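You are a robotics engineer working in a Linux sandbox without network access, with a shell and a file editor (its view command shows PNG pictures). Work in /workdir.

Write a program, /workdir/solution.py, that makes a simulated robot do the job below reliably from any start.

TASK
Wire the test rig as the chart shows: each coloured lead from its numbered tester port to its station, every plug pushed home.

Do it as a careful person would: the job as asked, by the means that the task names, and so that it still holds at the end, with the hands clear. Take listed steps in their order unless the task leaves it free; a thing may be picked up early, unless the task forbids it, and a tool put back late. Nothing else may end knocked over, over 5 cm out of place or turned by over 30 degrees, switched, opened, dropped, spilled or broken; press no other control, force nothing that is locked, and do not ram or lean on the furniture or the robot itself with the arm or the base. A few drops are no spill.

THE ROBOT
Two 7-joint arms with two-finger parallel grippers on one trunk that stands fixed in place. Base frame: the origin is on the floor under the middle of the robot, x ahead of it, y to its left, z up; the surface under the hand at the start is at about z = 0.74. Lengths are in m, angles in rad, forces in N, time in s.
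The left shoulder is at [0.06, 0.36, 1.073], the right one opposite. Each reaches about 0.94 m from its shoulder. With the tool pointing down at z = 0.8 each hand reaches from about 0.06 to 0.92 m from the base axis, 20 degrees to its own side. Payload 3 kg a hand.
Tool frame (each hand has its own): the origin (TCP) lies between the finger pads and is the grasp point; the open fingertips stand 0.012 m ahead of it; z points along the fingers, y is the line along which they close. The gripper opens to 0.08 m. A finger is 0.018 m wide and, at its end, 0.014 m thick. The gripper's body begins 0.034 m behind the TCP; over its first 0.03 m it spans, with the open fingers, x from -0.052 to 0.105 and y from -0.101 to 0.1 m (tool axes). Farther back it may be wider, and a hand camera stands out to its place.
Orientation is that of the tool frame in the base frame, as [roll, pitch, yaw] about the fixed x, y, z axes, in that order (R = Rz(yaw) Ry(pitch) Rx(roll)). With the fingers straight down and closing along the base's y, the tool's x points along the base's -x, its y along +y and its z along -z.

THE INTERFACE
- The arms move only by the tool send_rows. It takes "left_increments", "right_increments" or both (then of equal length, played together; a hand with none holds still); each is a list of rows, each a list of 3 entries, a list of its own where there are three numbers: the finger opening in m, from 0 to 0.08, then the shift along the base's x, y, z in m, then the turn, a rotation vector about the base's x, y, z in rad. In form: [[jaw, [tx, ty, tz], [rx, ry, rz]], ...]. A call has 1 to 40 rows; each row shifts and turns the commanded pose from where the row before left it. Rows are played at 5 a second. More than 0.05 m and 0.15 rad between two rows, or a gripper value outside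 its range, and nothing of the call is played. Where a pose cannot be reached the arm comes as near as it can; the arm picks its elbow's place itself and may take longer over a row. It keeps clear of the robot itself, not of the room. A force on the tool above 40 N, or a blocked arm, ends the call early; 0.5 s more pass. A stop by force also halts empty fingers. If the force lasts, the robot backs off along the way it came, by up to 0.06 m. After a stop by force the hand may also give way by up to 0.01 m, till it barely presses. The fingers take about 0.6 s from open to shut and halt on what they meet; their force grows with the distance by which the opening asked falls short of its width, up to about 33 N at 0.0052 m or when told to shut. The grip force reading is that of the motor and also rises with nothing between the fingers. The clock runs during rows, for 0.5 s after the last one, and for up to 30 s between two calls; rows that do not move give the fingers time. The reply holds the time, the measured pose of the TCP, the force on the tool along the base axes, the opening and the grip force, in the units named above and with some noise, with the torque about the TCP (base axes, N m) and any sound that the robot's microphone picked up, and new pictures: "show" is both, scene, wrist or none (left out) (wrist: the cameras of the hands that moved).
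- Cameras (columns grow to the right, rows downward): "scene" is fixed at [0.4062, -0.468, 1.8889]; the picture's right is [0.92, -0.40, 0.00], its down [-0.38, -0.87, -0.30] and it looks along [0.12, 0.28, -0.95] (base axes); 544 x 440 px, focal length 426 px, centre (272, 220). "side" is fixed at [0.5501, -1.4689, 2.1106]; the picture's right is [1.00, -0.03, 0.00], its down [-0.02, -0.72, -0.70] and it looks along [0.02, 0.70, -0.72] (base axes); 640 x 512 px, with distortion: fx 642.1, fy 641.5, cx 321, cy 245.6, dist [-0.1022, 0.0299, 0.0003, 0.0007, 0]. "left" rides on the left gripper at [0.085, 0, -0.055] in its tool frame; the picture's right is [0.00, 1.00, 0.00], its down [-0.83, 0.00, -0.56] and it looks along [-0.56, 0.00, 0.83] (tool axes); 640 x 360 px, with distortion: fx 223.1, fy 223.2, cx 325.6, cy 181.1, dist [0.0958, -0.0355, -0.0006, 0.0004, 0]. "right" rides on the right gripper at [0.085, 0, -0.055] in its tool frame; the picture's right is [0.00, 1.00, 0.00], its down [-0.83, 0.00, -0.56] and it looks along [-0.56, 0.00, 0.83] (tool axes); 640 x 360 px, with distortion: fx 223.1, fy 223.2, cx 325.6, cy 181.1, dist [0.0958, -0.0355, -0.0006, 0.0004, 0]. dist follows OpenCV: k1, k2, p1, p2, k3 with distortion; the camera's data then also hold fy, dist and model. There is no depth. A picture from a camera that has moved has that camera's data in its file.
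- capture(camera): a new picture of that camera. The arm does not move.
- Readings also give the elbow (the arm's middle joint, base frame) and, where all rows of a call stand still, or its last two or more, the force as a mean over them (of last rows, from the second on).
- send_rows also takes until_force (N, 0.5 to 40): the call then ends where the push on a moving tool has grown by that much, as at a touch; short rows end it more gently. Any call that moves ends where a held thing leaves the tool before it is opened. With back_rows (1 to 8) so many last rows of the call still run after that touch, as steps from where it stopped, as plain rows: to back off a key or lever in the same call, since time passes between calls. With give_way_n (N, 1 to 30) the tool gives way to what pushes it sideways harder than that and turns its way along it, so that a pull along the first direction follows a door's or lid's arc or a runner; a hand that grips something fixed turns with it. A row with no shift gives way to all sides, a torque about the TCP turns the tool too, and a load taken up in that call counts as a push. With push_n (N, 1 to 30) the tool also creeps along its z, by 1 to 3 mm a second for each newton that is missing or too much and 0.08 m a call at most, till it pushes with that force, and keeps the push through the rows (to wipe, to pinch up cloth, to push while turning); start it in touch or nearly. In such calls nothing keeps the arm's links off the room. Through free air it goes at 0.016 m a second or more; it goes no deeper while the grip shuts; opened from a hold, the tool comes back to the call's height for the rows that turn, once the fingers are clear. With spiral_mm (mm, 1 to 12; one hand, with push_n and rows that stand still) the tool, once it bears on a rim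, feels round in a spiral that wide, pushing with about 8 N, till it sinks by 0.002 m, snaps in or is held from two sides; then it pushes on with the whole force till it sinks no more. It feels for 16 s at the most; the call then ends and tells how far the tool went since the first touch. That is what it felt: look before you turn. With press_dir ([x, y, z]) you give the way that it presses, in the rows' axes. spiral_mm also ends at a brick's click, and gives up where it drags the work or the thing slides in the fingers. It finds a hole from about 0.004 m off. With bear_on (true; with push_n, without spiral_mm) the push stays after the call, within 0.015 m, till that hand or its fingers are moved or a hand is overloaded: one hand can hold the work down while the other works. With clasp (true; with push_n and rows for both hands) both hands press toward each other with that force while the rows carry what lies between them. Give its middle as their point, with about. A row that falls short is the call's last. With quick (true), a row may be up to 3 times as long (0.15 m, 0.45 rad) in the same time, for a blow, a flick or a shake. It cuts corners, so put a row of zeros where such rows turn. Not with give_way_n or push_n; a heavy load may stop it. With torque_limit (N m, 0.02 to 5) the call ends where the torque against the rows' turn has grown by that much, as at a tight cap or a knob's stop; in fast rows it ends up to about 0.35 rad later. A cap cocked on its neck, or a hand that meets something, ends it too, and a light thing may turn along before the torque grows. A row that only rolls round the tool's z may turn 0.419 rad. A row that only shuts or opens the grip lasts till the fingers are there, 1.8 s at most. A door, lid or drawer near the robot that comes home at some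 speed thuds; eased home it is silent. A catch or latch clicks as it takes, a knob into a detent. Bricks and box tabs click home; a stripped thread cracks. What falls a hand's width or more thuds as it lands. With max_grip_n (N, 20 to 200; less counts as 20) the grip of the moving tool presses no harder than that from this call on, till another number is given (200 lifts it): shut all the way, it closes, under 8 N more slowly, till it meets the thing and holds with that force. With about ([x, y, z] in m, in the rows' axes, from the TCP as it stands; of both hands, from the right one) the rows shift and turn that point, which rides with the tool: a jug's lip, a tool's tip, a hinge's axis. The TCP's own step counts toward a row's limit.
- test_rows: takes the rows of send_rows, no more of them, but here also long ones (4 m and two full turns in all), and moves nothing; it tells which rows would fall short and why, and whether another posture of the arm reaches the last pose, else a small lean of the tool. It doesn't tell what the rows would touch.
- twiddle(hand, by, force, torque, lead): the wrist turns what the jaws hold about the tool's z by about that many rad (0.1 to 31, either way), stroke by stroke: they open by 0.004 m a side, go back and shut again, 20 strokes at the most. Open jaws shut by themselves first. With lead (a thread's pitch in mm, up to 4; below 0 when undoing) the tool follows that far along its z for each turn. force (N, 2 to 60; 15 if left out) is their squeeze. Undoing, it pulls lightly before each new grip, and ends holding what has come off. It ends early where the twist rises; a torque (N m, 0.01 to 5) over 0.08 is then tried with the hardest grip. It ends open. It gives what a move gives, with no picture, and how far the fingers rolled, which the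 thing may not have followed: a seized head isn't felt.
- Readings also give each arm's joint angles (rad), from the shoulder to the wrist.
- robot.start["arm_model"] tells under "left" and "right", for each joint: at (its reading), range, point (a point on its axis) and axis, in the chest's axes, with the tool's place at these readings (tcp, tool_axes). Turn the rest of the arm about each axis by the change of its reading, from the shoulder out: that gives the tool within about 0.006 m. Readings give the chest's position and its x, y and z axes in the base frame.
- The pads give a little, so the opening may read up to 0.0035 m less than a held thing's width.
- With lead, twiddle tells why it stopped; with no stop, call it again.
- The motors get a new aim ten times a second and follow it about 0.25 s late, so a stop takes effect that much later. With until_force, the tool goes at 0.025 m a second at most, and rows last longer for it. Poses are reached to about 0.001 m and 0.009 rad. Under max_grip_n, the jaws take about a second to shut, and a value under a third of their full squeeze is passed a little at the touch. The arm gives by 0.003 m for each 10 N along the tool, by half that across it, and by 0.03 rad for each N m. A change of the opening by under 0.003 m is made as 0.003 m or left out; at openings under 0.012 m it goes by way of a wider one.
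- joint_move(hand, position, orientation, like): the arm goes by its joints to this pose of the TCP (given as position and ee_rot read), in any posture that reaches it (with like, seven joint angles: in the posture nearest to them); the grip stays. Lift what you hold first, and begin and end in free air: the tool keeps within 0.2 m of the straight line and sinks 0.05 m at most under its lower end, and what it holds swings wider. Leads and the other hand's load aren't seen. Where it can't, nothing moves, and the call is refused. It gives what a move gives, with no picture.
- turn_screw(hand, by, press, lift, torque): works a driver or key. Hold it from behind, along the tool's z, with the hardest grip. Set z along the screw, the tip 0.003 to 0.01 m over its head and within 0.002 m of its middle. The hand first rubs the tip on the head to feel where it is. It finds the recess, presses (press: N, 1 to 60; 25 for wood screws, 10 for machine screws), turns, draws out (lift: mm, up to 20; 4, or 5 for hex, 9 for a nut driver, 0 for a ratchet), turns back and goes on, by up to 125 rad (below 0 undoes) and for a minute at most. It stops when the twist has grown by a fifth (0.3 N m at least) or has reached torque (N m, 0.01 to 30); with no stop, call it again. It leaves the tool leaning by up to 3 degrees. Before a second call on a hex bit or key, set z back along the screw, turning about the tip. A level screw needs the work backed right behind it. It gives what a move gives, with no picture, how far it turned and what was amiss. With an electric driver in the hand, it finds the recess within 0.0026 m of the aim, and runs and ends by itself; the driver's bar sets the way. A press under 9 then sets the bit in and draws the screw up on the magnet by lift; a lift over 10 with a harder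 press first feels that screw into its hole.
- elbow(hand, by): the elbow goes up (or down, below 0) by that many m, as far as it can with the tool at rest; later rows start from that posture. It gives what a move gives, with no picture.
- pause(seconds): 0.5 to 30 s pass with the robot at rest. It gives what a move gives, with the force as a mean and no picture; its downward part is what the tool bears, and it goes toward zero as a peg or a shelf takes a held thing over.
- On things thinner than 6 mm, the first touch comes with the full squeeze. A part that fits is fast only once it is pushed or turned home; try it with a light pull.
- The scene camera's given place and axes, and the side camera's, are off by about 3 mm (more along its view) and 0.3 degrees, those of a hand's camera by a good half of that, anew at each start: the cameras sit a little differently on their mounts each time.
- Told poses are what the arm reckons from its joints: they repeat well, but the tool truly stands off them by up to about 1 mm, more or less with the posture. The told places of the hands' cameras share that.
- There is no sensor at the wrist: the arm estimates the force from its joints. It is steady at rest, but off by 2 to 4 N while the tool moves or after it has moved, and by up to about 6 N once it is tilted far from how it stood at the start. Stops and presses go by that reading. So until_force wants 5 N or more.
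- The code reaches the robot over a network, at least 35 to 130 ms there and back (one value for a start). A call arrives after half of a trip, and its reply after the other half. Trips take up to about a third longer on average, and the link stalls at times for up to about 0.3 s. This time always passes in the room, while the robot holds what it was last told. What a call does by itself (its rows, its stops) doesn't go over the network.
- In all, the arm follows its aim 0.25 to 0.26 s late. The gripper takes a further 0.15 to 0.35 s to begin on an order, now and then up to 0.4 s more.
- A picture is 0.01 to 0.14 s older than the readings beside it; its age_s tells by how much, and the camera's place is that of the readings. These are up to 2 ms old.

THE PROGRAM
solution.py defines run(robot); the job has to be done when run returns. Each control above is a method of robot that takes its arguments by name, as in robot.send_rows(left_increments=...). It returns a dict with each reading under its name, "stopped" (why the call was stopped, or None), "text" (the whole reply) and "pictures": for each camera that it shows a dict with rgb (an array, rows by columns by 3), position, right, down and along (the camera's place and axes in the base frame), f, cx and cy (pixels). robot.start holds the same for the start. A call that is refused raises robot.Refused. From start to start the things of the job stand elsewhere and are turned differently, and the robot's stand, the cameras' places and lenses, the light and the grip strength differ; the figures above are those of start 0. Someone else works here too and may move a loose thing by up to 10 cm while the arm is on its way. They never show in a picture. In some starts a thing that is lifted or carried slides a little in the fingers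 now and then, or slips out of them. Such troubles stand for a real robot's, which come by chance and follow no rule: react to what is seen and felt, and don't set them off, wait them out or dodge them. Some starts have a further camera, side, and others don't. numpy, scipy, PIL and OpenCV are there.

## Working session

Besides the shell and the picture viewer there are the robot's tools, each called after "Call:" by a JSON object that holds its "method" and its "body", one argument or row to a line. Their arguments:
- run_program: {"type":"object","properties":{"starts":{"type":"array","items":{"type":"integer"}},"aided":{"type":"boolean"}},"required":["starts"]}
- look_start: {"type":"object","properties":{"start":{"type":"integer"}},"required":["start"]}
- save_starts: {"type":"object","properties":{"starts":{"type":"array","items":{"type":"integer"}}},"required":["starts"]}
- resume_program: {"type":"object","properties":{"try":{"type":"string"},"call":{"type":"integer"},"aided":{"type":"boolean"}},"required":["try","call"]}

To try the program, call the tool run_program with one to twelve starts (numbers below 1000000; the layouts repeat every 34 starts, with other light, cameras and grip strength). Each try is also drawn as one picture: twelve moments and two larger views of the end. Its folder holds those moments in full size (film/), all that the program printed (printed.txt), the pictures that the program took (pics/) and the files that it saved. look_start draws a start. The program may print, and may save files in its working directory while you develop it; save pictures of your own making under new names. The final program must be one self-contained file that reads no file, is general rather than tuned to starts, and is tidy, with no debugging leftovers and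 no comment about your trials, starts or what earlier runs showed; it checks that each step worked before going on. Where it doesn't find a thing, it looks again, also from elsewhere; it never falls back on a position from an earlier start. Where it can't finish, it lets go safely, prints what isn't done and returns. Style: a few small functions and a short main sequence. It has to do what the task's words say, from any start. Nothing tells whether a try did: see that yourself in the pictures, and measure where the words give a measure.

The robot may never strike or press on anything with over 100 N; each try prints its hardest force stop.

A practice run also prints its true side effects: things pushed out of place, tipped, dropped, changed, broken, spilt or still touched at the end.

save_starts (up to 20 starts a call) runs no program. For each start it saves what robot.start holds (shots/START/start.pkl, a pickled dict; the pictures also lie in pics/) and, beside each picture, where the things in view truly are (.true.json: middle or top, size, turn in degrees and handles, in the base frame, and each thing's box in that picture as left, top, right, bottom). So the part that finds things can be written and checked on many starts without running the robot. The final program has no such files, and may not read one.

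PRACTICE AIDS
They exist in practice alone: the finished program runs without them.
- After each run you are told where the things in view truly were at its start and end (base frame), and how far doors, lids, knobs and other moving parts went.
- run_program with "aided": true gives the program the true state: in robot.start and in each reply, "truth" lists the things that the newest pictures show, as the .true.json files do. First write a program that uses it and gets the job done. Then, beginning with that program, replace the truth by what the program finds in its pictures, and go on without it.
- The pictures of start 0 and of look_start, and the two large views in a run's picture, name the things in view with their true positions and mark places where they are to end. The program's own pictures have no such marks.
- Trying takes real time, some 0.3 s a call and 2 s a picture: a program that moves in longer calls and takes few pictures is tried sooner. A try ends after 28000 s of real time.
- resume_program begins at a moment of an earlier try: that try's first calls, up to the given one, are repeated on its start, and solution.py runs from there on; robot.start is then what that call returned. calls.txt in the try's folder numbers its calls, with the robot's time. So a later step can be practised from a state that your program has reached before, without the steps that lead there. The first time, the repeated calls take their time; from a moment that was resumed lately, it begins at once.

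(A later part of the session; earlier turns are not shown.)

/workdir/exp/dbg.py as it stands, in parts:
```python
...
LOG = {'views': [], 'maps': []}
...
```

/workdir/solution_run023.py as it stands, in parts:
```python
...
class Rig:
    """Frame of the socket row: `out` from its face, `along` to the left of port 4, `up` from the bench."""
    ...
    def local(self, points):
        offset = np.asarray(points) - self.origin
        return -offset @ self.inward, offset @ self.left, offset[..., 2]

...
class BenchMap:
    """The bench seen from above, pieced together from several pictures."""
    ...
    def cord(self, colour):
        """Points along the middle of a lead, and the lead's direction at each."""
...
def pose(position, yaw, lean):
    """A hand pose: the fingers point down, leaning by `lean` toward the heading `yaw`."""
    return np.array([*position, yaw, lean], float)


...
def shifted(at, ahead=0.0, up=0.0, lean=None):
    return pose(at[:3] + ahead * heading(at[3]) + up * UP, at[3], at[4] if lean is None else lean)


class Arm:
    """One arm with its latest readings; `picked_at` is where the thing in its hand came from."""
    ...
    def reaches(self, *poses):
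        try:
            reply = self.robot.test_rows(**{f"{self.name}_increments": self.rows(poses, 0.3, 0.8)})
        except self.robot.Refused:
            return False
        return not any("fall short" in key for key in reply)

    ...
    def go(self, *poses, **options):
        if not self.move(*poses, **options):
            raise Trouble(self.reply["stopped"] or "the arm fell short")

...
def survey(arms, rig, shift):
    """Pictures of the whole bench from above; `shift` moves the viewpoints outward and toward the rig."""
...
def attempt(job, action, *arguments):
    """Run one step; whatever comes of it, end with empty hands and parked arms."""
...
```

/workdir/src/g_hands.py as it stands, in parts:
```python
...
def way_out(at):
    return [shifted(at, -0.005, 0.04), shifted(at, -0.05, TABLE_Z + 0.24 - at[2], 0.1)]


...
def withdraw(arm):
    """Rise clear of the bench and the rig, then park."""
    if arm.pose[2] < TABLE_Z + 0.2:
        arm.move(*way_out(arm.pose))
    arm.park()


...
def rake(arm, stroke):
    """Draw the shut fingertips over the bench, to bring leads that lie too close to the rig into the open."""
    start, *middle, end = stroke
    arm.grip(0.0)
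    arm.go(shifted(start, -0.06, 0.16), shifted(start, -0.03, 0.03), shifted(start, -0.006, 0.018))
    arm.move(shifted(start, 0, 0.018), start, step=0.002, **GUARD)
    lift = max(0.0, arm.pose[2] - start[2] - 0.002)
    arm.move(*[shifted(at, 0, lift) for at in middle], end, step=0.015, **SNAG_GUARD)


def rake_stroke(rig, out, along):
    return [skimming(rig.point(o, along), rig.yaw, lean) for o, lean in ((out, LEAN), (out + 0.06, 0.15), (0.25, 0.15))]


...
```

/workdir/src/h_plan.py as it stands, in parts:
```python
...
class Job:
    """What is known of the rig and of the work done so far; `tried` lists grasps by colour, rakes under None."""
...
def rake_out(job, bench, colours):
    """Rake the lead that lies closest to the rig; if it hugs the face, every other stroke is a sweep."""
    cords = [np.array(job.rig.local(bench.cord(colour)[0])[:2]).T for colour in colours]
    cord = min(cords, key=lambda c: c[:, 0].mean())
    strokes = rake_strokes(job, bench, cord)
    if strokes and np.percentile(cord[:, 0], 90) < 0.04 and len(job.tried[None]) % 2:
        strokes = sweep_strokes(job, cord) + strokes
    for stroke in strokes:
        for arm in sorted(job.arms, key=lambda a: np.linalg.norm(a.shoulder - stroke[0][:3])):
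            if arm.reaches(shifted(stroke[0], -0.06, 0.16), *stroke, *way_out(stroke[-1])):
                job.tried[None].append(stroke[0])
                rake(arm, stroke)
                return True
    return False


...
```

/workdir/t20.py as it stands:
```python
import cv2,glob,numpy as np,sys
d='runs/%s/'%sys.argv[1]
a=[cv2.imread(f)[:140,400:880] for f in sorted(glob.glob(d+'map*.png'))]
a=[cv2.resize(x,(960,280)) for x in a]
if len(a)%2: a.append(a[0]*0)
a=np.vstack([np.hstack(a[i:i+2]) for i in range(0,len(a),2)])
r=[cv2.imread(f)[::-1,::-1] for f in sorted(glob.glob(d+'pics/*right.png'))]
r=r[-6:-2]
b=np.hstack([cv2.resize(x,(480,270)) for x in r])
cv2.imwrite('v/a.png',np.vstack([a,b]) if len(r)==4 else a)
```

View /workdir/v/a.png

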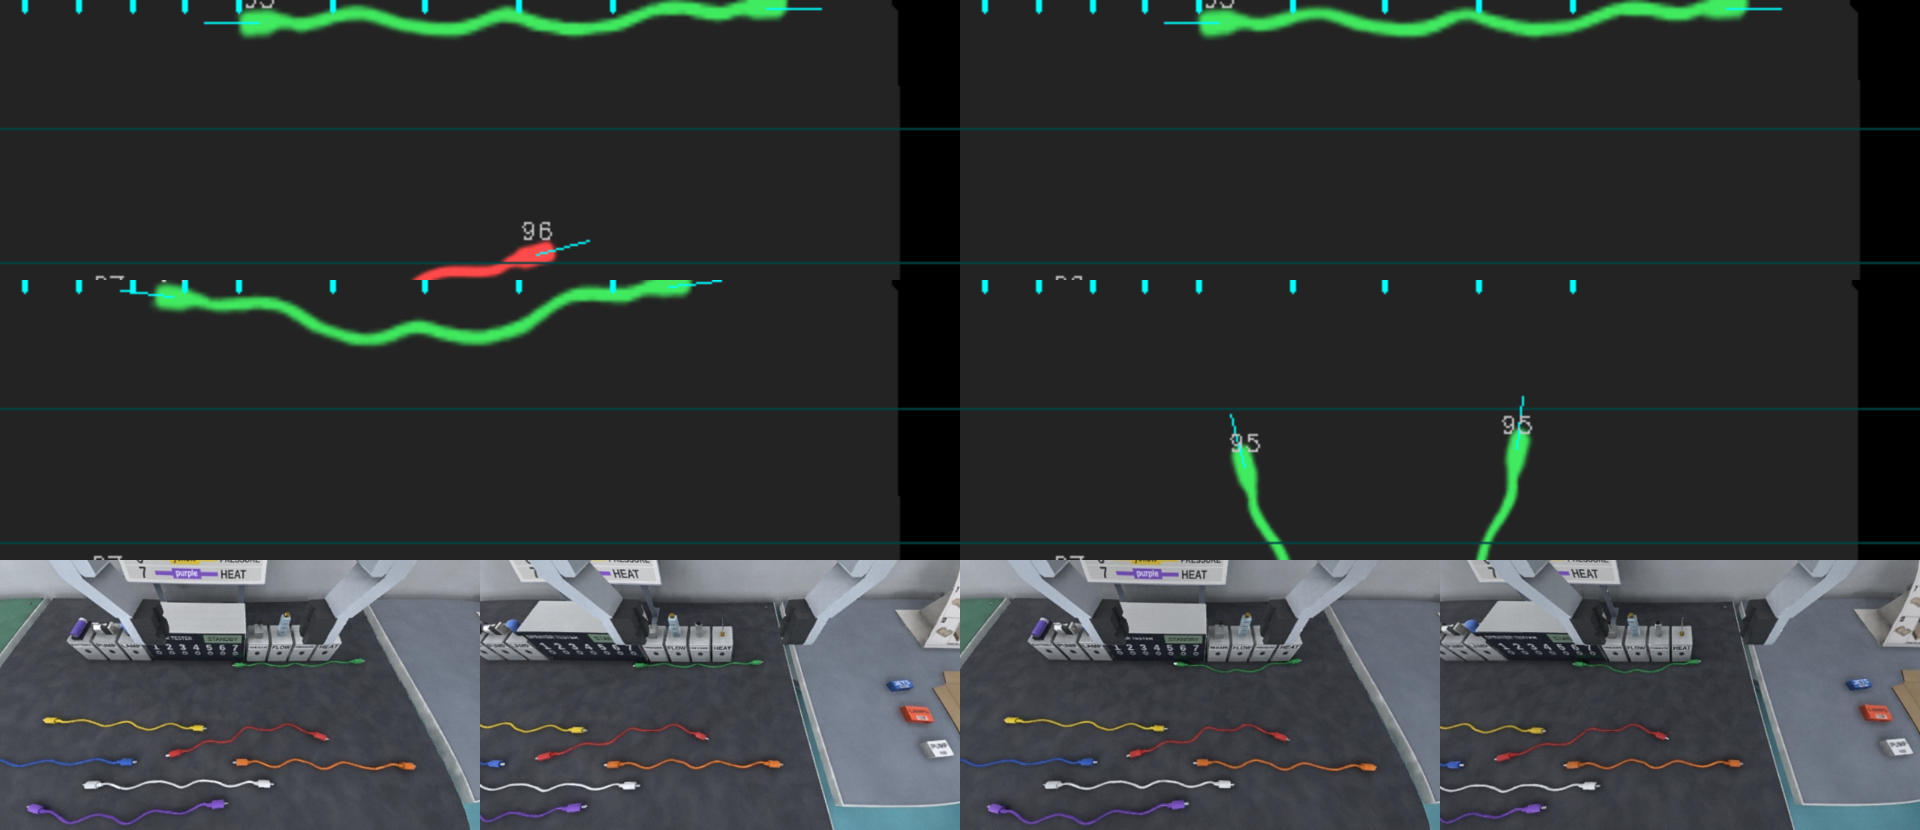

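```bash
cd /workdir; sed -n '/sweep/,/MAP 2/p' runs/030_start27/out.txt | cut -c1-200 | sed -n 5,9p; echo; for f in runs/02[012]_*/out.txt; do grep -H -B0 -A2 'SHORT' $f | grep -v '^--' | cut -c6-215; done | grep -v '  move .*0.34 .*1.073' | head -70
```

```text
   move right t 499.1 [ 0.471 -0.387  0.755 -0.     0.15 ] err [226.5 -70.7   1.2  -1.3 374. ] F [ 0.8 -1.4 -0.4] w 0.0 q [ 2.8 -0.8 -2.9  2.1  0.4 -0.2 -0.6] SHORT
   move right t 502.4 [ 0.647 -0.458  0.98  -0.002  0.1  ] err [  28.    -0.4 -116.6    2.1  274. ] F [-0.1 -0.6  0.6] w 0.0 q [ 2.8 -0.8 -2.8  1.5  2.9 -0.6 -3.1] SHORT
   test right right hand would fall short: row 1, 2 (row 1: joint 5, 6 at its end (1 is at the shoulder); short by 0.15 m an
   JOINT right 507.7 [ 0.34  -0.53   1.073] [ 0.1 -0.9 -0.6  2.7 -0.5  1.2 -0.1] 
   move left t 510.3 [ 0.431  0.13   1.13  -0.    -0.1  ] err [-0.4 -0.8  0.8  3.4  2. ] F [-0.7  0.   2.2] w 0.0798 q [ 0.9 -0.3 -0.3  2.2 -0.1  1.3  0.6] 

020_start16/out.txt:   move left t 540.9 [ 0.496 -0.251  1.15   0.985  0.1  ] err [  0.3   4.4 -11.    2.2  -4. ] F [ 0.5  0.6 -1.6] w 0.0126 q [ 1.   0.9 -0.1  0.5  0.   1.8  1.9] SHORT
020_start16/out.txt-Trying anew: the arm fell short
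020_start16/out.txt-   move left t 545.7 [ 0.563 -0.15   0.778  0.982  0.48 ] err [ 1.2  0.1  1.2 -2.7 -3.8] F [ 0.6 -1.2 -0.7] w 0.0126 q [ 1.1  1.  -0.3  1.3 -0.2  1.   2. ] 
020_start16/out.txt:   move right t 964.8 [0.546 0.11  0.847 1.703 0.1  ] err [-12.4  -5.2  20.6  -1.4  -1. ] F [ 0.5 -1.5 -1.7] w 0.0259 q [ 2.9 -1.6 -1.6  1.7 -1.6  1.5 -0.3] SHORT
020_start16/out.txt-   move right t 966.7 [0.457 0.099 0.847 1.703 0.1  ] err [ 0.2 -0.  -0.4 -2.7 -2. ] F [ 1.1 -0.2  0. ] w 0.0259 q [ 2.8 -1.5 -1.7  1.9 -1.5  1.3 -0.1] 
020_start16/out.txt- fit 0.97 [1.1 1.9 0. ] -0.03 pitch -0.1
020_start21/out.txt:   move left t 1914.0 [ 0.488 -0.355  0.847 -1.571  0.1  ] err [-9.3  3.7 13.2  0.7  3. ] F [3.1 0.  0.1] w 0.0262 q [ 0.9  1.3  0.3  0.5 -0.2  1.2 -0.5] SHORT
020_start21/out.txt-   move left t 1916.2 [ 0.398 -0.355  0.847 -1.571  0.1  ] err [-0.6  0.1 -0.2  0.9  5. ] F [ 3.2 -1.1  0. ] w 0.0262 q [ 0.9  1.   0.3  1.1 -0.3  0.9 -0.3] 
020_start21/out.txt- fit 0.97 [ 0.  -0.1  0.1] -0.04 pitch 0.6
020_start22/out.txt:   move left t 933.6 [ 0.493 -0.348  0.847 -1.702  0.1  ] err [-8.9  2.6 11.8  4.9  3. ] F [ 2.2  0.2 -4.4] w 0.0257 q [ 0.9  1.4  0.4  0.4 -0.4  1.3 -0.6] SHORT
020_start22/out.txt-   move left t 936.0 [ 0.404 -0.336  0.847 -1.702  0.1  ] err [-0.  -0.3  0.1 -2.9 -1. ] F [ 1.4  1.1 -3.7] w 0.0257 q [ 0.8  1.   0.5  1.2 -0.4  0.9 -0.4] 
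020_start22/out.txt- fit 0.92 [0.  1.  1.1] 0.05 pitch -5.5
020_start22/out.txt:   move left t 1702.8 [ 0.523 -0.377  0.847 -1.571  0.1  ] err [-69.2  16.7  98.4   2.4   1. ] F [ 0.1  1.2 -3.3] w 0.0257 q [ 0.9  1.3  0.6  0.4 -0.5  1.4 -0.4] SHORT
020_start22/out.txt-   move left t 1705.0 [ 0.433 -0.377  0.847 -1.571  0.1  ] err [-0.9  1.3  0.5 -4.8 -2. ] F [-0.2  1.5 -3.1] w 0.0257 q [ 1.   1.4  0.5  0.4 -0.5  1.3 -0.4] 
020_start22/out.txt- fit 0.95 [-1.   2.7  2.5] -0.01 pitch -3.7
020_start23/out.txt:   move right t 1224.3 [ 0.318 -0.241  0.802  1.568  0.516] err [   0.7   20.    44.7   -0.7 -411. ] F [ 0.8 -2.   0.5] w 0.0265 q [ 1.4 -0.4 -1.2  3.  -0.8  0.3 -0.6] SHORT
020_start23/out.txt-Trying anew: the arm fell short
020_start23/out.txt-   move right t 1229.5 [ 0.319 -0.271  0.98   1.568  0.1  ] err [-0.4 -0.   0.4  2.5 -3. ] F [ 1.7  0.3 -1.3] w 0.0265 q [ 1.  -1.1 -0.8  3.  -0.7  1.1 -0.7] 
021_start35/out.txt:   move left t 1604.5 [ 0.511 -0.351  0.847 -1.44   0.1  ] err [-23.6   3.7  32.5  -1.    1. ] F [-1.2  0.7  0.6] w 0.0264 q [ 1.   1.3 -0.   0.5  0.1  1.3 -0.4] SHORT
021_start35/out.txt-   move left t 1606.7 [ 0.422 -0.363  0.847 -1.44   0.1  ] err [-0.9 -0.2  0.8 -2.1  3. ] F [-0.4  1.   0.4] w 0.0264 q [ 1.1  1.1 -0.   0.9  0.1  1.  -0.4] 
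021_start35/out.txt- fit 0.93 [-2.   2.8  0.2] 0.03 pitch 0.8
021_start40/out.txt:   move right t 330.2 [ 0.591 -0.199  0.753  0.525  0.   ] err [-0.4  0.1  2.5  0.3  2. ] F [ 2.5 -1.5  2.6] w 0.0257 q [ 1.   0.8 -0.6  2.1  0.9  0.6 -0.8] SHORT
021_start40/out.txt- w 0.0129
021_start40/out.txt-   move right t 348.9 [ 0.486 -0.259  1.15   0.526  0.1  ] err [-0.7  0.2 -1.3  1.2 -2. ] F [ 0.7  0.1 -0.8] w 0.0129 q [ 1.2 -0.7 -0.8  2.3 -0.5  1.2  0.1] 
021_start40/out.txt:   move left t 1486.4 [ 0.411 -0.394  0.847 -1.438  0.1  ] err [-7.6  1.7  7.   0.8  3. ] F [-0.5 -0.5  1.5] w 0.0258 q [ 1.1  1.3  0.1  0.5 -0.1  1.2 -0.3] SHORT
021_start40/out.txt-   move left t 1488.3 [ 0.322 -0.406  0.847 -1.438  0.1  ] err [0.7 0.6 0.6 2.2 3. ] F [ 1.4 -0.3  1.6] w 0.0258 q [ 1.2  1.1  0.1  0.9 -0.1  1.  -0.2] 
021_start40/out.txt- fit 0.91 [-1.5 -0.3  1. ] -0.06 pitch -4.8
021_start42/out.txt:   move left t 1290.0 [ 0.443 -0.39   0.847 -1.441  0.1  ] err [-25.    3.5  35.    0.8   5. ] F [ 1.6 -1.   0. ] w 0.0264 q [ 1.1  1.3  0.1  0.5 -0.   1.3 -0.3] SHORT
021_start42/out.txt-   move left t 1291.9 [ 0.353 -0.401  0.847 -1.441  0.1  ] err [ 0.1 -0.1 -0.5  1.5 -2. ] F [2.7 1.1 0.5] w 0.0264 q [ 1.2  1.2  0.   0.8 -0.   1.1 -0.2] 
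021_start42/out.txt- fit 0.96 [-0.8  1.7  0.1] 0.01 pitch -0.7
021_start43/out.txt:   move right t 655.7 [0.505 0.34  0.847 1.702 0.1  ] err [-5.2 -3.2  7.8  5.7  5. ] F [ 0.9 -0.3  0.7] w 0.0257 q [ 1.1  1.3 -0.3  0.5  0.3  1.3 -0.8] SHORT
021_start43/out.txt-   move right t 658.2 [0.415 0.328 0.847 1.702 0.1  ] err [-0.2  0.2 -0.1 -4.   6. ] F [-0.1  0.2 -0.3] w 0.0257 q [ 1.3  1.  -0.3  1.2  0.4  0.9 -0.8] 
021_start43/out.txt- fit 0.96 [1.3 2.3 0. ] 0.04 pitch 0.0
021_start45/out.txt:   move right t 310.1 [ 0.473 -0.402  0.755  0.     0.15 ] err [109.   -0.1   3.3   2.7 190. ] F [ 2.2 -0.4  4.1] w 0.0 q [ 2.8 -0.7 -2.7  2.2  1.5 -0.2 -1.5] SHORT
021_start45/out.txt:   move right t 312.0 [ 0.532 -0.402  0.98   0.003  0.1  ] err [ 17.4   0.8 -89.   -4.  115. ] F [-0.5 -0.3  1.1] w 0.0 q [ 2.7 -0.4 -2.8  2.   2.9 -0.6 -3. ] SHORT
021_start45/out.txt-   test right right hand would fall short: row 1, 2 (row 1: joint 5, 6 at its end (1 is at the shoulder); short by 0.134 m a
021_start45/out.txt-   JOINT right 318.3 [ 0.34  -0.53   1.073] [ 0.1 -0.9 -0.6  2.7 -0.5  1.3 -0.1] 
022_start46/out.txt:   move right t 347.6 [0.565 0.332 0.847 1.571 0.1  ] err [-41.2 -10.8  57.9  -2.8  -1. ] F [-3.1 -0.9  1.6] w 0.0258 q [ 1.   1.3 -0.3  0.5  0.4  1.3 -0.7] SHORT
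022_start46/out.txt-   move right t 349.8 [0.475 0.332 0.847 1.571 0.1  ] err [ 0.5 -0.3 -0.4  3.3  1. ] F [-2.5  0.8 -0.1] w 0.0258 q [ 1.2  1.2 -0.5  0.9  0.5  1.1 -0.7] 
022_start46/out.txt- fit 0.95 [-0.4  2.3  0.2] 0.01 pitch 1.1
022_start47/out.txt:   move right t 230.9 [ 0.746 -0.23   0.756 -0.001  0.524] err [ 0.8  0.3  5.7  0.6 10.4] F [ 1.5 -1.4  4.1] w 0.0 q [ 0.4  0.9 -0.2  1.9  0.4 -0.1 -0.1] SHORT
022_start47/out.txt-   move right t 234.7 [ 0.523 -0.23   0.755 -0.001  0.15 ] err [ -0.6  -0.7  -0.2  -0.9 -10. ] F [ 1.8 -0.2  0.7] w 0.0 q [ 0.5  0.5 -0.2  2.5  0.4  0.  -0. ] 
022_start47/out.txt-   move right t 236.6 [ 0.473 -0.23   0.98  -0.002  0.1  ] err [-0.1 -0.3  0.1  0.4  0. ] F [-0.6  1.4  1.5] w 0.0 q [ 0.9 -0.3 -0.6  2.6 -0.3  0.7  0.5] 
022_start48/out.txt:   move left t 1549.8 [ 0.513 -0.383  0.847 -1.571  0.1  ] err [-71.1  16.6 103.5  -4.   -2. ] F [ 0.3 -1.7  0.7] w 0.0258 q [ 1.   1.2  0.3  0.5 -0.3  1.4 -0.4] SHORT
022_start48/out.txt-   move left t 1551.8 [ 0.423 -0.383  0.847 -1.571  0.1  ] err [0.7 3.  0.  5.1 3. ] F [-0.6 -1.6  0.7] w 0.0258 q [ 1.1  1.3  0.1  0.6 -0.1  1.2 -0.4] 
022_start48/out.txt- fit 0.91 [0.8 1.  2.1] -0.03 pitch -10.3
022_start48/out.txt:   move left t 1792.7 [ 0.448 -0.406  0.847 -1.832  0.1  ] err [-39.4  20.7  62.    2.1   5. ] F [-0.4 -0.9  0.7] w 0.0258 q [ 1.1  1.2 -0.1  0.5  0.1  1.3 -0.7] SHORT
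022_start48/out.txt-   move left t 1794.8 [ 0.361 -0.383  0.847 -1.832  0.1  ] err [-0.5  0.5 -0.1 -0.3  1. ] F [-0.9 -1.3  1.1] w 0.0258 q [ 1.2  1.1 -0.1  1.   0.1  1.  -0.7] 
022_start48/out.txt- fit 0.95 [1.9 1.6 2.2] 0.01 pitch -2.5
022_start50/out.txt:   move left t 554.3 [ 0.497 -0.249  1.15   0.982  0.1  ] err [  2.    4.6 -14.2  -4.1   1. ] F [0.9 1.9 0. ] w 0.0129 q [ 1.   0.9 -0.1  0.5 -0.   1.8  1.9] SHORT
022_start50/out.txt-Trying anew: the arm fell short
022_start50/out.txt-   move left t 558.8 [ 0.564 -0.149  0.778  0.981  0.486] err [-0.7  1.1  1.5  2.  -0.9] F [2.1 0.1 1.7] w 0.0129 q [ 1.1  1.  -0.3  1.3 -0.2  1.   2. ] 
022_start50/out.txt:   move right t 984.1 [ 0.473 -0.593  0.804 -1.608  0.456] err [  -0.2   -7.4   14.1    6.5 -102.3] F [-0.2 -1.3  0.6] w 0.0261 q [ 2.3 -0.3 -2.9  2.4 -1.1  0.4  2.1] SHORT
022_start50/out.txt-Trying anew: the arm fell short
022_start50/out.txt-   move right t 985.5 [ 0.474 -0.55   0.98  -1.601  0.1  ] err [ 0.9 -0.4 -1.   5.7  7. ] F [ 2.  -0.2 -1.2] w 0.0261 q [ 2.   0.2 -2.4  2.5  0.1  0.7  1.1] 
022_start54/out.txt:   move right t 1275.2 [ 0.323 -0.268  0.847  1.703  0.1  ] err [ 9.2  1.7 -0.4 -0.2 -6. ] F [-0.7  0.9 -0.5] w 0.026 q [ 1.2 -0.4 -1.2  3.  -0.8  0.4 -0.9] SHORT
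022_start54/out.txt-Trying anew: the arm fell short
022_start54/out.txt-   move right t 1276.7 [ 0.339 -0.316  0.98   1.703  0.1  ] err [-0.8 -0.7  0.5 -0.8  1. ] F [-1.2  2.5 -1.3] w 0.026 q [ 0.8 -1.  -0.9  3.  -0.7  1.1 -1.1] 
022_start54/out.txt:   move left t 1691.0 [ 0.452 -0.377  0.847 -1.569  0.1  ] err [-12.4   3.3  18.    1.6   3. ] F [-1.3  0.7  0.5] w 0.0255 q [ 1.1  1.4  0.1  0.4 -0.   1.3 -0.5] SHORT
022_start54/out.txt-   move left t 1693.2 [ 0.362 -0.377  0.847 -1.569  0.1  ] err [ 0.8  0.7 -0.4  4.6 -2. ] F [1.2 1.4 1. ] w 0.0255 q [ 1.1  1.   0.1  1.  -0.   1.  -0.4] 
022_start54/out.txt- fit 0.97 [-0.3  1.7  0. ] 0.06 pitch 0.1
022_start57/out.txt:   move right t 1206.0 [ 0.328 -0.24   0.802  1.572  0.518] err [   1.    17.    36.3    0.7 -349.3] F [-2.  -0.7  0.1] w 0.0262 q [ 1.5 -0.3 -1.4  3.  -0.7  0.2 -0.8] SHORT
022_start57/out.txt-Trying anew: the arm fell short
022_start57/out.txt-   move right t 1208.3 [ 0.329 -0.273  0.98   1.572  0.1  ] err [ 0.3  0.1  0.1 -1.7  5. ] F [-1.  -0.6  1.6] w 0.0262 q [ 1.  -1.  -0.8  3.  -0.7  1.1 -0.8] 
022_start57/out.txt:   move right t 1631.5 [ 0.336 -0.277  0.802  1.63   0.516] err [  -0.8   15.2   35.7   58.6 -341.5] F [-1.7  2.7  1. ] w 0.0259 q [ 1.3 -0.4 -1.4  3.  -0.7  0.3 -1. ] SHORT
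022_start57/out.txt-Trying anew: the arm fell short
022_start57/out.txt-   move right t 1633.8 [ 0.341 -0.311  0.98   1.688  0.1  ] err [ 0.6 -0.3 -0.4  1.6 -1. ] F [-2.  -0.7  1.2] w 0.0259 q [ 0.8 -1.  -0.8  3.  -0.7  1.1 -1. ] 
```

```bash
cd /workdir; python - <<'EOF'
import glob,re,numpy as np
tot=0;fl=0;J=[]
for f in sorted(glob.glob('runs/02[012]_*/out.txt')):
    L=open(f).read().split('\n'); last={}
    for i,l in enumerate(L):
        m=re.match(r'\s+move (\w+) t ([\d.]+) \[([^\]]*)\] err \[([^\]]*)\].* q \[([^\]]*)\]',l)
        if m:
            p=np.array(m[3].split(),float)+np.array(m[4].split(),float)/1e3; q=np.array(m[5].split(),float); last[m[1]]=(p,q)
        m=re.match(r'\s+JOINT (\w+) ([\d.]+) \[([^\]]*)\]',l)
        if m and m[1] in last:
            p,q=last[m[1]]; J.append((p[2],f[5:16],m[1],np.round(p,2),q,m[3]))
print(len(J))
for j in sorted(J,key=lambda j:j[0])[:25]: print(*j[1:])
EOF
```

```text
97
021_start45 right [ 0.55 -0.4   0.89 -0.    0.22] [ 2.7 -0.4 -2.8  2.   2.9 -0.6 -3. ]  0.34  -0.53   1.073
021_start43 right [ 0.34 -0.53  1.07  0.   -0.  ] [ 2.   0.8 -2.6  2.7  0.4  1.2 -0.9]  0.34  -0.53   1.073
021_start34 right [ 0.34 -0.53  1.07  0.    0.  ] [ 2.   0.8 -2.6  2.7  0.4  1.2 -0.9]  0.34  -0.53   1.073
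020_start23 right [ 0.34 -0.53  1.07 -0.01  0.  ] [ 1.9  0.9 -2.5  2.7  0.5  1.3 -1. ]  0.34  -0.53   1.073
022_start56 right [ 0.34 -0.53  1.07  0.    0.  ] [ 1.9  0.9 -2.6  2.7  0.5  1.2 -0.9]  0.34  -0.53   1.073
022_start54 left [0.34 0.53 1.07 0.   0.  ] [-2.6  1.2  2.3  2.6 -0.8  1.5  0.2] 0.34  0.53  1.073
020_start16 left [ 0.34  0.53  1.07 -0.01  0.01] [ 2.   0.8 -2.6  2.7  0.4  1.2 -0.9] 0.34  0.53  1.073
021_start39 right [ 0.34 -0.53  1.07 -0.    0.  ] [ 1.9  0.9 -2.6  2.7  0.5  1.2 -0.9]  0.34  -0.53   1.073
022_start57 right [ 0.34 -0.53  1.07  0.   -0.  ] [ 2.   0.8 -2.6  2.7  0.4  1.2 -0.9]  0.34  -0.53   1.073
022_start51 left [ 0.34  0.53  1.07 -0.    0.  ] [-2.6  1.2  2.3  2.6 -0.8  1.5  0.2] 0.34  0.53  1.073
020_start17 left [ 0.34  0.53  1.07 -0.    0.  ] [-2.6  1.2  2.3  2.6 -0.8  1.5  0.2] 0.34  0.53  1.073
021_start43 left [0.34 0.53 1.07 0.   0.  ] [ 1.9  0.9 -2.6  2.7  0.5  1.2 -1. ] 0.34  0.53  1.073
022_start57 right [ 0.34 -0.53  1.07 -0.    0.  ] [ 1.9  0.8 -2.6  2.7  0.5  1.2 -0.9]  0.34  -0.53   1.073
020_start19 right [ 0.34 -0.53  1.07  0.    0.  ] [ 1.9  0.8 -2.6  2.7  0.5  1.2 -1. ]  0.34  -0.53   1.073
021_start40 right [ 0.34 -0.53  1.07 -0.   -0.  ] [ 1.9  0.9 -2.6  2.7  0.5  1.3 -1. ]  0.34  -0.53   1.073
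022_start46 right [ 0.34 -0.53  1.07  0.   -0.  ] [ 2.   0.8 -2.6  2.7  0.4  1.2 -0.9]  0.34  -0.53   1.073
020_start23 right [ 0.34 -0.53  1.07  0.    0.  ] [ 1.7  1.  -2.4  2.7  0.6  1.3 -1.1]  0.34  -0.53   1.073
021_start34 right [ 0.34 -0.53  1.07  0.    0.  ] [ 1.7  1.  -2.4  2.7  0.6  1.4 -1.1]  0.34  -0.53   1.073
022_start46 left [ 0.34  0.53  1.07 -0.    0.  ] [ 1.9  0.8 -2.6  2.7  0.5  1.2 -1. ] 0.34  0.53  1.073
022_start46 right [ 0.34 -0.53  1.07  0.    0.  ] [ 1.9  0.8 -2.6  2.7  0.4  1.2 -0.9]  0.34  -0.53   1.073
020_start20 right [ 0.34 -0.53  1.07  0.   -0.  ] [ 1.9  0.9 -2.6  2.7  0.5  1.2 -1. ]  0.34  -0.53   1.073
022_start50 right [ 0.34 -0.53  1.07 -0.   -0.  ] [ 1.9  0.9 -2.6  2.7  0.4  1.2 -0.9]  0.34  -0.53   1.073
021_start37 right [ 0.34 -0.53  1.07  0.    0.  ] [-2.6  1.2  2.3  2.6 -0.8  1.5  0.2]  0.34  -0.53   1.073
021_start42 right [ 0.34 -0.53  1.07  0.   -0.  ] [-2.6  1.2  2.3  2.6 -0.8  1.5  0.2]  0.34  -0.53   1.073
022_start48 left [ 0.34  0.53  1.07 -0.01  0.  ] [-2.6  1.2  2.3  2.6 -0.8  1.5  0.2] 0.34  0.53  1.073
```

```bash
cd /workdir; python - <<'EOF'
p='src/g_hands.py'; s=open(p).read()
s=s.replace('''    arm.go(shifted(start, -0.06, 0.16), shifted(start, -0.03, 0.03), shifted(start, -0.006, 0.018))
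''','''    arm.go(*rake_approach(start))
''')
s=s.replace('''def rake_stroke(rig''','''def rake_approach(start):
    """The way down to a stroke; it comes from the middle, so that the arm does not twist round at its shoulder."""
    high = shifted(start, -0.06, 0.16)
    inner = pose([high[0], np.clip(high[1], -0.28, 0.28), high[2]], *high[3:])
    return [inner, high, shifted(start, -0.03, 0.03), shifted(start, -0.006, 0.018)]


def rake_stroke(rig''')
open(p,'w').write(s)
p='src/h_plan.py'; s=open(p).read()
s=s.replace("arm.reaches(shifted(stroke[0], -0.06, 0.16), *stroke, *way_out(stroke[-1]))","arm.reaches(*rake_approach(stroke[0]), *stroke, *way_out(stroke[-1]))")
open(p,'w').write(s)
EOF
cat > exp/near7.py <<'EOF'

def _run(robot):
    arms=[Arm(robot,'left'),Arm(robot,'right')]
    for a in arms: withdraw(a)
    rig=Rig(0.7208,0.0094,-0.0005); LOG['rig']=(*rig.origin,rig.yaw)
    job=Job(arms,rig,{'red':(8,0),'white':(7,1),'blue':(9,2),'green':(11,3),'orange':(10,4),'yellow':(12,5),'purple':(13,6)})
    job.tried[None].append(pose([0,0,0],0,0))
    for i in range(8):
        M=BenchMap(survey(arms,rig,0),rig)
        if rig.local(M.cord('green')[0])[0].max()>0.15: break
        attempt(job,rake_out,job,M,['green'])
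    for arm,along in ((arms[0],0.40),(arms[0],0.47),(arms[0],0.55),(arms[1],-0.42),(arms[1],-0.5)):
        s=[shifted(p,0,0.03) for p in rake_stroke(rig,0.023,along)]
        print('reach',arm.reaches(*rake_approach(s[0]), *s, *way_out(s[-1])))
        attempt(job,rake,arm,s)
EOF
./build.sh exp/dbg.py exp/near7.py; grep -n . runs/030_start27/calls.txt | sed -n '1p;236,256p' | tr '\n' ';'
```

```text
1319 solution.py
1:1 0.1 s test_rows;236:236 450.8 s send_rows;237:237 454.2 s send_rows;238:238 463.8 s send_rows;239:239 466.0 s send_rows;240:240 466.1 s test_rows;241:241 467.6 s send_rows;242:242 470.2 s send_rows;243:243 470.9 s send_rows;244:244 472.7 s send_rows;245:245 473.4 s send_rows;246:246 473.5 s test_rows;247:247 474.8 s send_rows;248:248 477.4 s send_rows;249:249 478.2 s send_rows;250:250 480.7 s send_rows;251:251 482.2 s send_rows;252:252 482.3 s test_rows;253:253 483.8 s send_rows;254:254 485.5 s test_rows;255:255 487.5 s send_rows;256:256 490.8 s send_rows;
```

Call:
{"method": "resume_program", "body": {
  "try": "030_start27",
  "call": 241
}}

```text
start 27: the program ran to its end; ended at 684 s after 96 calls; force stops 0; side effects: none; picture: runs/031_start27/film.png
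truly, at the start (base frame, m): red lead middle [0.477, -0.147, 0.743]; red plug middle [0.425, 0.038, 0.747], turned 21.0 degrees; red plug middle [0.528, -0.332, 0.747], turned -170.0 degrees; white lead middle [0.545, -0.271, 0.743]; white plug middle [0.535, -0.079, 0.747], turned 7.0 degrees; white plug middle [0.554, -0.462, 0.747], turned 174.0 degrees; blue lead middle [0.664, 0.259, 0.743]; blue plug middle [0.66, 0.451, 0.747], turned 8.0 degrees; blue plug middle [0.667, 0.068, 0.747], turned 169.0 degrees; green lead middle [0.705, -0.314, 0.743]; green plug middle [0.694, -0.122, 0.747], turned 7.0 degrees; green plug middle [0.715, -0.505, 0.747], turned 175.0 degrees; orange lead middle [0.602, -0.223, 0.743]; orange plug middle [0.576, -0.033, 0.747], turned 11.0 degrees; orange plug middle [0.627, -0.413, 0.747], turned -180.0 degrees; yellow lead middle [0.501, 0.18, 0.743]
truly, at the end (base frame, m): red lead middle [0.454, -0.148, 0.743]; red plug middle [0.425, 0.038, 0.747], turned -162.0 degrees; red plug middle [0.461, -0.338, 0.747], turned -171.0 degrees; white lead middle [0.359, 0.015, 0.744]; white plug middle [0.359, -0.176, 0.747], turned -3.0 degrees; white plug middle [0.361, 0.206, 0.749], turned 87.0 degrees; blue lead middle [0.409, 0.339, 0.743]; blue plug middle [0.403, 0.53, 0.748], turned -86.0 degrees; blue plug middle [0.407, 0.147, 0.747], turned -1.0 degrees; green lead middle [0.475, -0.254, 0.748]; green plug middle [0.565, -0.147, 0.747], turned 104.0 degrees; green plug middle [0.572, -0.352, 0.747], turned 80.0 degrees; orange lead middle [0.401, -0.32, 0.744]; orange plug middle [0.403, -0.51, 0.749], turned 99.0 degrees; orange plug middle [0.403, -0.127, 0.747], turned -178.0 degrees; yellow lead middle [0.501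, 0.18, 0.743]
   move right t 683.7 [ 0.34  -0.53   1.073  0.     0.   ] err [-0.1 -0.6  0.1  1.6  4. ] F [-0.1  0
```

```bash
cd /workdir; grep -E -A6 '^RAKE|Traceback' runs/031_start27/out.txt | cut -c1-200; grep -E '^MAP|^reach|JOINT' runs/031_start27/out.txt | cut -c1-60; python t20.py 031_start27
```

```text
RAKE right sweep [array([ 0.023, -0.567]), array([ 0.023, -0.397])]
   move right t 494.3 [ 0.692 -0.557  0.774 -0.     0.524] err [-0.   0.1  0.   5.3  0.4] F [ 0.4 -0.6  1.3] w 0.0 q [-0.6  0.8  0.4  2.   0.3 -0.1 -0.8] 
   move right t 497.6 [ 0.698 -0.557  0.756 -0.     0.524] err [ 0.3  0.7  0.  -3.9  0.4] F [ 1.3 -1.   1.2] w 0.0 q [-0.6  0.8  0.3  2.   0.3 -0.1 -0.8] 
   !! 502.7 stopped in row 8 (right hand): the force on the tool changed by as much as was asked; the commanded pose now l None
   move right t 502.7 [ 0.471 -0.387  0.755 -0.     0.15 ] err [225.5 -71.7   1.7  -9.9 372. ] F [-2.6 -4.4  1.5] w 0.0 q [-0.4  0.8  0.3  2.1  0.4 -0.2 -0.7] SHORT
   move right t 504.4 [ 0.646 -0.458  0.98  -0.01   0.1  ] err [ 1.6  1.4 -0.8  5.7  1. ] F [ 1.3  0.  -0.8] w 0.0 q [ 0.1  0.2 -0.3  2.1  0.1  0.8 -0.2] 
   move right t 506.6 [ 0.34  -0.53   1.073  0.     0.   ] err [-0.2  0.3 -0.8  1.6  3. ] F [-0.5  0.7 -1.4] w 0.08 q [-0.2 -0.8 -0.3  2.7 -0.3  1.2 -0.3] 
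--
RAKE right rake [array([ 0.023, -0.279]), array([ 0.083, -0.279])]
   move right t 532.9 [ 0.692 -0.27   0.774 -0.     0.524] err [-0.4 -0.4 -0.4 -0.2  3.4] F [-0.9  0.  -0.3] w 0.0 q [ 0.4  0.8 -0.3  2.1 -0.6 -0.2  0.8] 
   move right t 537.0 [ 0.698 -0.27   0.756 -0.     0.524] err [-0.5 -0.3  1.6  0.1  5.4] F [-1.2 -0.9  1.2] w 0.0 q [ 0.4  0.8 -0.3  2.1 -0.5 -0.2  0.8] 
   move right t 546.6 [ 0.471 -0.269  0.755 -0.     0.15 ] err [ 0.2  0.6 -0.2  5.9 -3. ] F [ 0.   1.3 -0.4] w 0.0 q [ 0.3  0.4 -0.2  2.6 -0.6 -0.1  0.8] 
   move right t 548.5 [ 0.421 -0.269  0.98   0.005  0.1  ] err [-0.5 -0.6 -0.8 -8.9 -5. ] F [ 0.7  0.6 -0.8] w 0.0 q [-0.  -0.5  0.3  2.8  0.2  0.7  0.1] 
   move right t 550.6 [ 0.34  -0.53   1.073  0.     0.   ] err [ 0.1  0.4  0.7  1.6 -2. ] F [-0.1  0.1 -0.1] w 0.0795 q [-0.4 -0.7 -0.2  2.7 -0.1  1.1 -0.4] 
   move left t 553.2 [ 0.431  0.13   1.13  -0.    -0.1  ] err [-0.9 -0.5  1.4  5.4  2. ] F [1.3 0.7 1.7] w 0.0798 q [ 0.9 -0.3 -0.3  2.2 -0.   1.3  0.6] 
--
RAKE left rake [array([0.023, 0.4  ]), array([0.083, 0.4  ])]
   move left t 574.9 [ 0.692  0.409  0.804 -0.     0.524] err [-0.3  0.2 -0.2 -0.8 -3.6] F [-0.5  0.7  1.6] w 0.0 q [-0.2  0.7  0.3  2.1  0.9 -0.2 -1. ] 
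   move left t 578.3 [ 0.698  0.409  0.786 -0.     0.524] err [ 0.7  0.3  0.2 -0.7  5.4] F [-0.1  1.1  1.2] w 0.0 q [-0.2  0.7  0.3  2.   0.9 -0.2 -1. ] 
   move left t 588.0 [ 0.471  0.41   0.785 -0.     0.15 ] err [ 0.5 -0.1 -0.   0.3 -1. ] F [0.5 0.4 0.2] w 0.0 q [ 0.2  0.3 -0.1  2.6  1.   0.  -0.9] 
   move left t 590.5 [ 0.422  0.409  0.98  -0.     0.1  ] err [ 1.3 -1.1  0.3  1.6 -2. ] F [0.7 0.9 1.5] w 0.0 q [ 0.4 -0.6 -0.6  2.8 -0.4  0.7  0.2] 
   move left t 592.1 [0.34  0.53  1.073 0.    0.   ] err [-1.   0.2 -0.3 -3.6  2. ] F [-0.1  0.2  1.9] w 0.08 q [ 0.2 -0.9 -0.6  2.7 -0.5  1.3 -0.1] 
reach True
RAKE left rake [array([0.023, 0.47 ]), array([0.083, 0.47 ])]
   move left t 599.2 [ 0.692  0.479  0.804 -0.     0.524] err [-1.  -0.7  0.5 -1.9 -2.6] F [1.1 0.9 2.5] w 0.0 q [-0.4  0.7  0.3  2.1  0.7 -0.1 -0.9] 
   move left t 602.5 [ 0.698  0.479  0.786 -0.     0.524] err [ 0.8  0.2 -0.6 -0.8  5.4] F [-0.1 -0.5  1.1] w 0.0 q [-0.4  0.7  0.3  2.   0.7 -0.2 -0.9] 
   move left t 612.2 [ 0.471  0.48   0.785 -0.     0.15 ] err [-0.1 -0.4 -0.   2.3 -3. ] F [ 0.3 -1.   1.3] w 0.0 q [-0.1  0.3 -0.   2.6  0.8  0.  -0.9] 
   move left t 614.5 [0.421 0.479 0.98  0.002 0.1  ] err [ 0.7 -0.2 -0.5  1.1  3. ] F [0.3 0.4 2.2] w 0.0 q [ 0.1 -0.5 -0.4  2.8 -0.2  0.7 -0.2] 
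   move left t 615.7 [0.34  0.53  1.073 0.    0.   ] err [ 0.1  0.  -0.1  1.6  3. ] F [0.4 0.8 1.6] w 0.0798 q [-0.1 -0.8 -0.4  2.7 -0.3  1.2 -0.3] 
reach True
RAKE left rake [array([0.023, 0.55 ]), array([0.083, 0.55 ])]
   move left t 623.4 [ 0.692  0.559  0.804 -0.     0.524] err [-0.2  0.1  0.3 -4.3 -3.6] F [-0.2  0.9  1.9] w 0.0 q [-0.6  0.7  0.3  2.1  0.2 -0.1 -0.6] 
   move left t 626.7 [ 0.698  0.559  0.786 -0.     0.524] err [ 0.2 -0.2 -0.3  4.9 -1.6] F [ 0.1 -0.5  2.4] w 0.0 q [-0.6  0.8  0.3  2.   0.2 -0.1 -0.6] 
   move left t 636.4 [ 0.471  0.56   0.785 -0.     0.15 ] err [-0.1 -0.4  0.2 -5.3  7. ] F [-0.2 -0.1  1.5] w 0.0 q [-0.6  0.4  0.2  2.6  0.2  0.1 -0.7] 
   move left t 638.0 [ 0.421  0.559  0.98  -0.006  0.1  ] err [-0.1 -0.3 -1.4  2.3  1. ] F [0.6 0.1 1.3] w 0.0 q [-0.6 -0.3  0.1  2.7  0.1  0.7 -0.6] 
   move left t 639.5 [0.34  0.53  1.073 0.    0.   ] err [ 0.6 -0.1  0.8 -0.6 -6. ] F [ 0.8 -0.5  1.4] w 0.0795 q [-0.6 -0.7  0.1  2.7  0.   1.1 -0.6] 
reach True
RAKE right rake [array([ 0.023, -0.42 ]), array([ 0.083, -0.42 ])]
   move right t 645.2 [ 0.692 -0.411  0.804 -0.     0.524] err [ 0.4 -0.1  0.3 -0.3 -1.6] F [0.1 0.1 1.3] w 0.0 q [-0.2  0.6  0.   2.2 -0.3 -0.2  0.2] 
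   move right t 648.4 [ 0.698 -0.411  0.786 -0.     0.524] err [ 0.1 -0.3  0.2 -0.3  0.4] F [-0.6  0.   1.8] w 0.0 q [-0.2  0.7  0.   2.1 -0.3 -0.2  0.2] 
   move right t 658.1 [ 0.471 -0.41   0.785 -0.     0.15 ] err [ 0.4  0.4 -0.5 -1.6  5. ] F [0.2 0.7 0.2] w 0.0 q [-0.3  0.3  0.   2.7 -0.4 -0.   0.2] 
   move right t 659.6 [ 0.421 -0.41   0.98  -0.002  0.1  ] err [ 0.5 -0.5  0.   0.7 -2. ] F [ 0.3  0.2 -0.9] w 0.0 q [-0.5 -0.5  0.4  2.8  0.3  0.7 -0.4] 
   move right t 661.0 [ 0.34  -0.53   1.073  0.     0.   ] err [-0.4  0.4 -0.3 -1.6  2. ] F [0.5 0.3 0.9] w 0.08 q [-0.7 -0.7  0.2  2.7  0.1  1.1 -0.6] 
reach True
RAKE right rake [array([ 0.023, -0.5  ]), array([ 0.083, -0.5  ])]
   move right t 667.5 [ 0.692 -0.491  0.804 -0.     0.524] err [-0.4 -0.5  0.6  3.3 -5.6] F [-0.4  0.2  1.3] w 0.0 q [-0.5  0.7  0.2  2.1 -0.7 -0.1  0.3] 
   move right t 670.9 [ 0.698 -0.491  0.786 -0.     0.524] err [0.3 0.4 0.2 2.9 8.4] F [0.1 0.9 1.5] w 0.0 q [-0.4  0.7  0.1  2.  -0.7 -0.2  0.3] 
   move right t 680.5 [ 0.471 -0.49   0.785 -0.     0.15 ] err [ 0.1  0.7  0.3 -1.  -5. ] F [ 0.4 -0.8 -0.5] w 0.0 q [-0.8  0.4  0.3  2.6 -0.8  0.1  0.2] 
   move right t 682.5 [ 0.421 -0.49   0.98  -0.002  0.1  ] err [-0.2 -0.3 -0.9  1.5  3. ] F [ 1.3  0.1 -0.8] w 0.0 q [-1.1 -0.6  0.8  2.8  0.6  0.8 -0.8] 
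   move right t 683.7 [ 0.34  -0.53   1.073  0.     0.   ] err [-0.1 -0.6  0.1  1.6  4. ] F [-0.1  0.  -0.6] w 0.0798 q [-1.1 -0.8  0.5  2.7  0.4  1.2 -0.9] 
real 122.7500696182251
MAP 0 t484 c16 | r(0.30,0.03) r(0.25,-0.34) o(0.32,-0.52) o(
MAP 1 t523 c36 | r(0.25,-0.34) r(0.30,0.03) o(0.32,-0.52) o(
MAP 2 t565 c56 | r(0.30,0.03) o(0.32,-0.52) o(0.32,-0.14) y(
reach True
reach True
reach True
reach True
reach True
```

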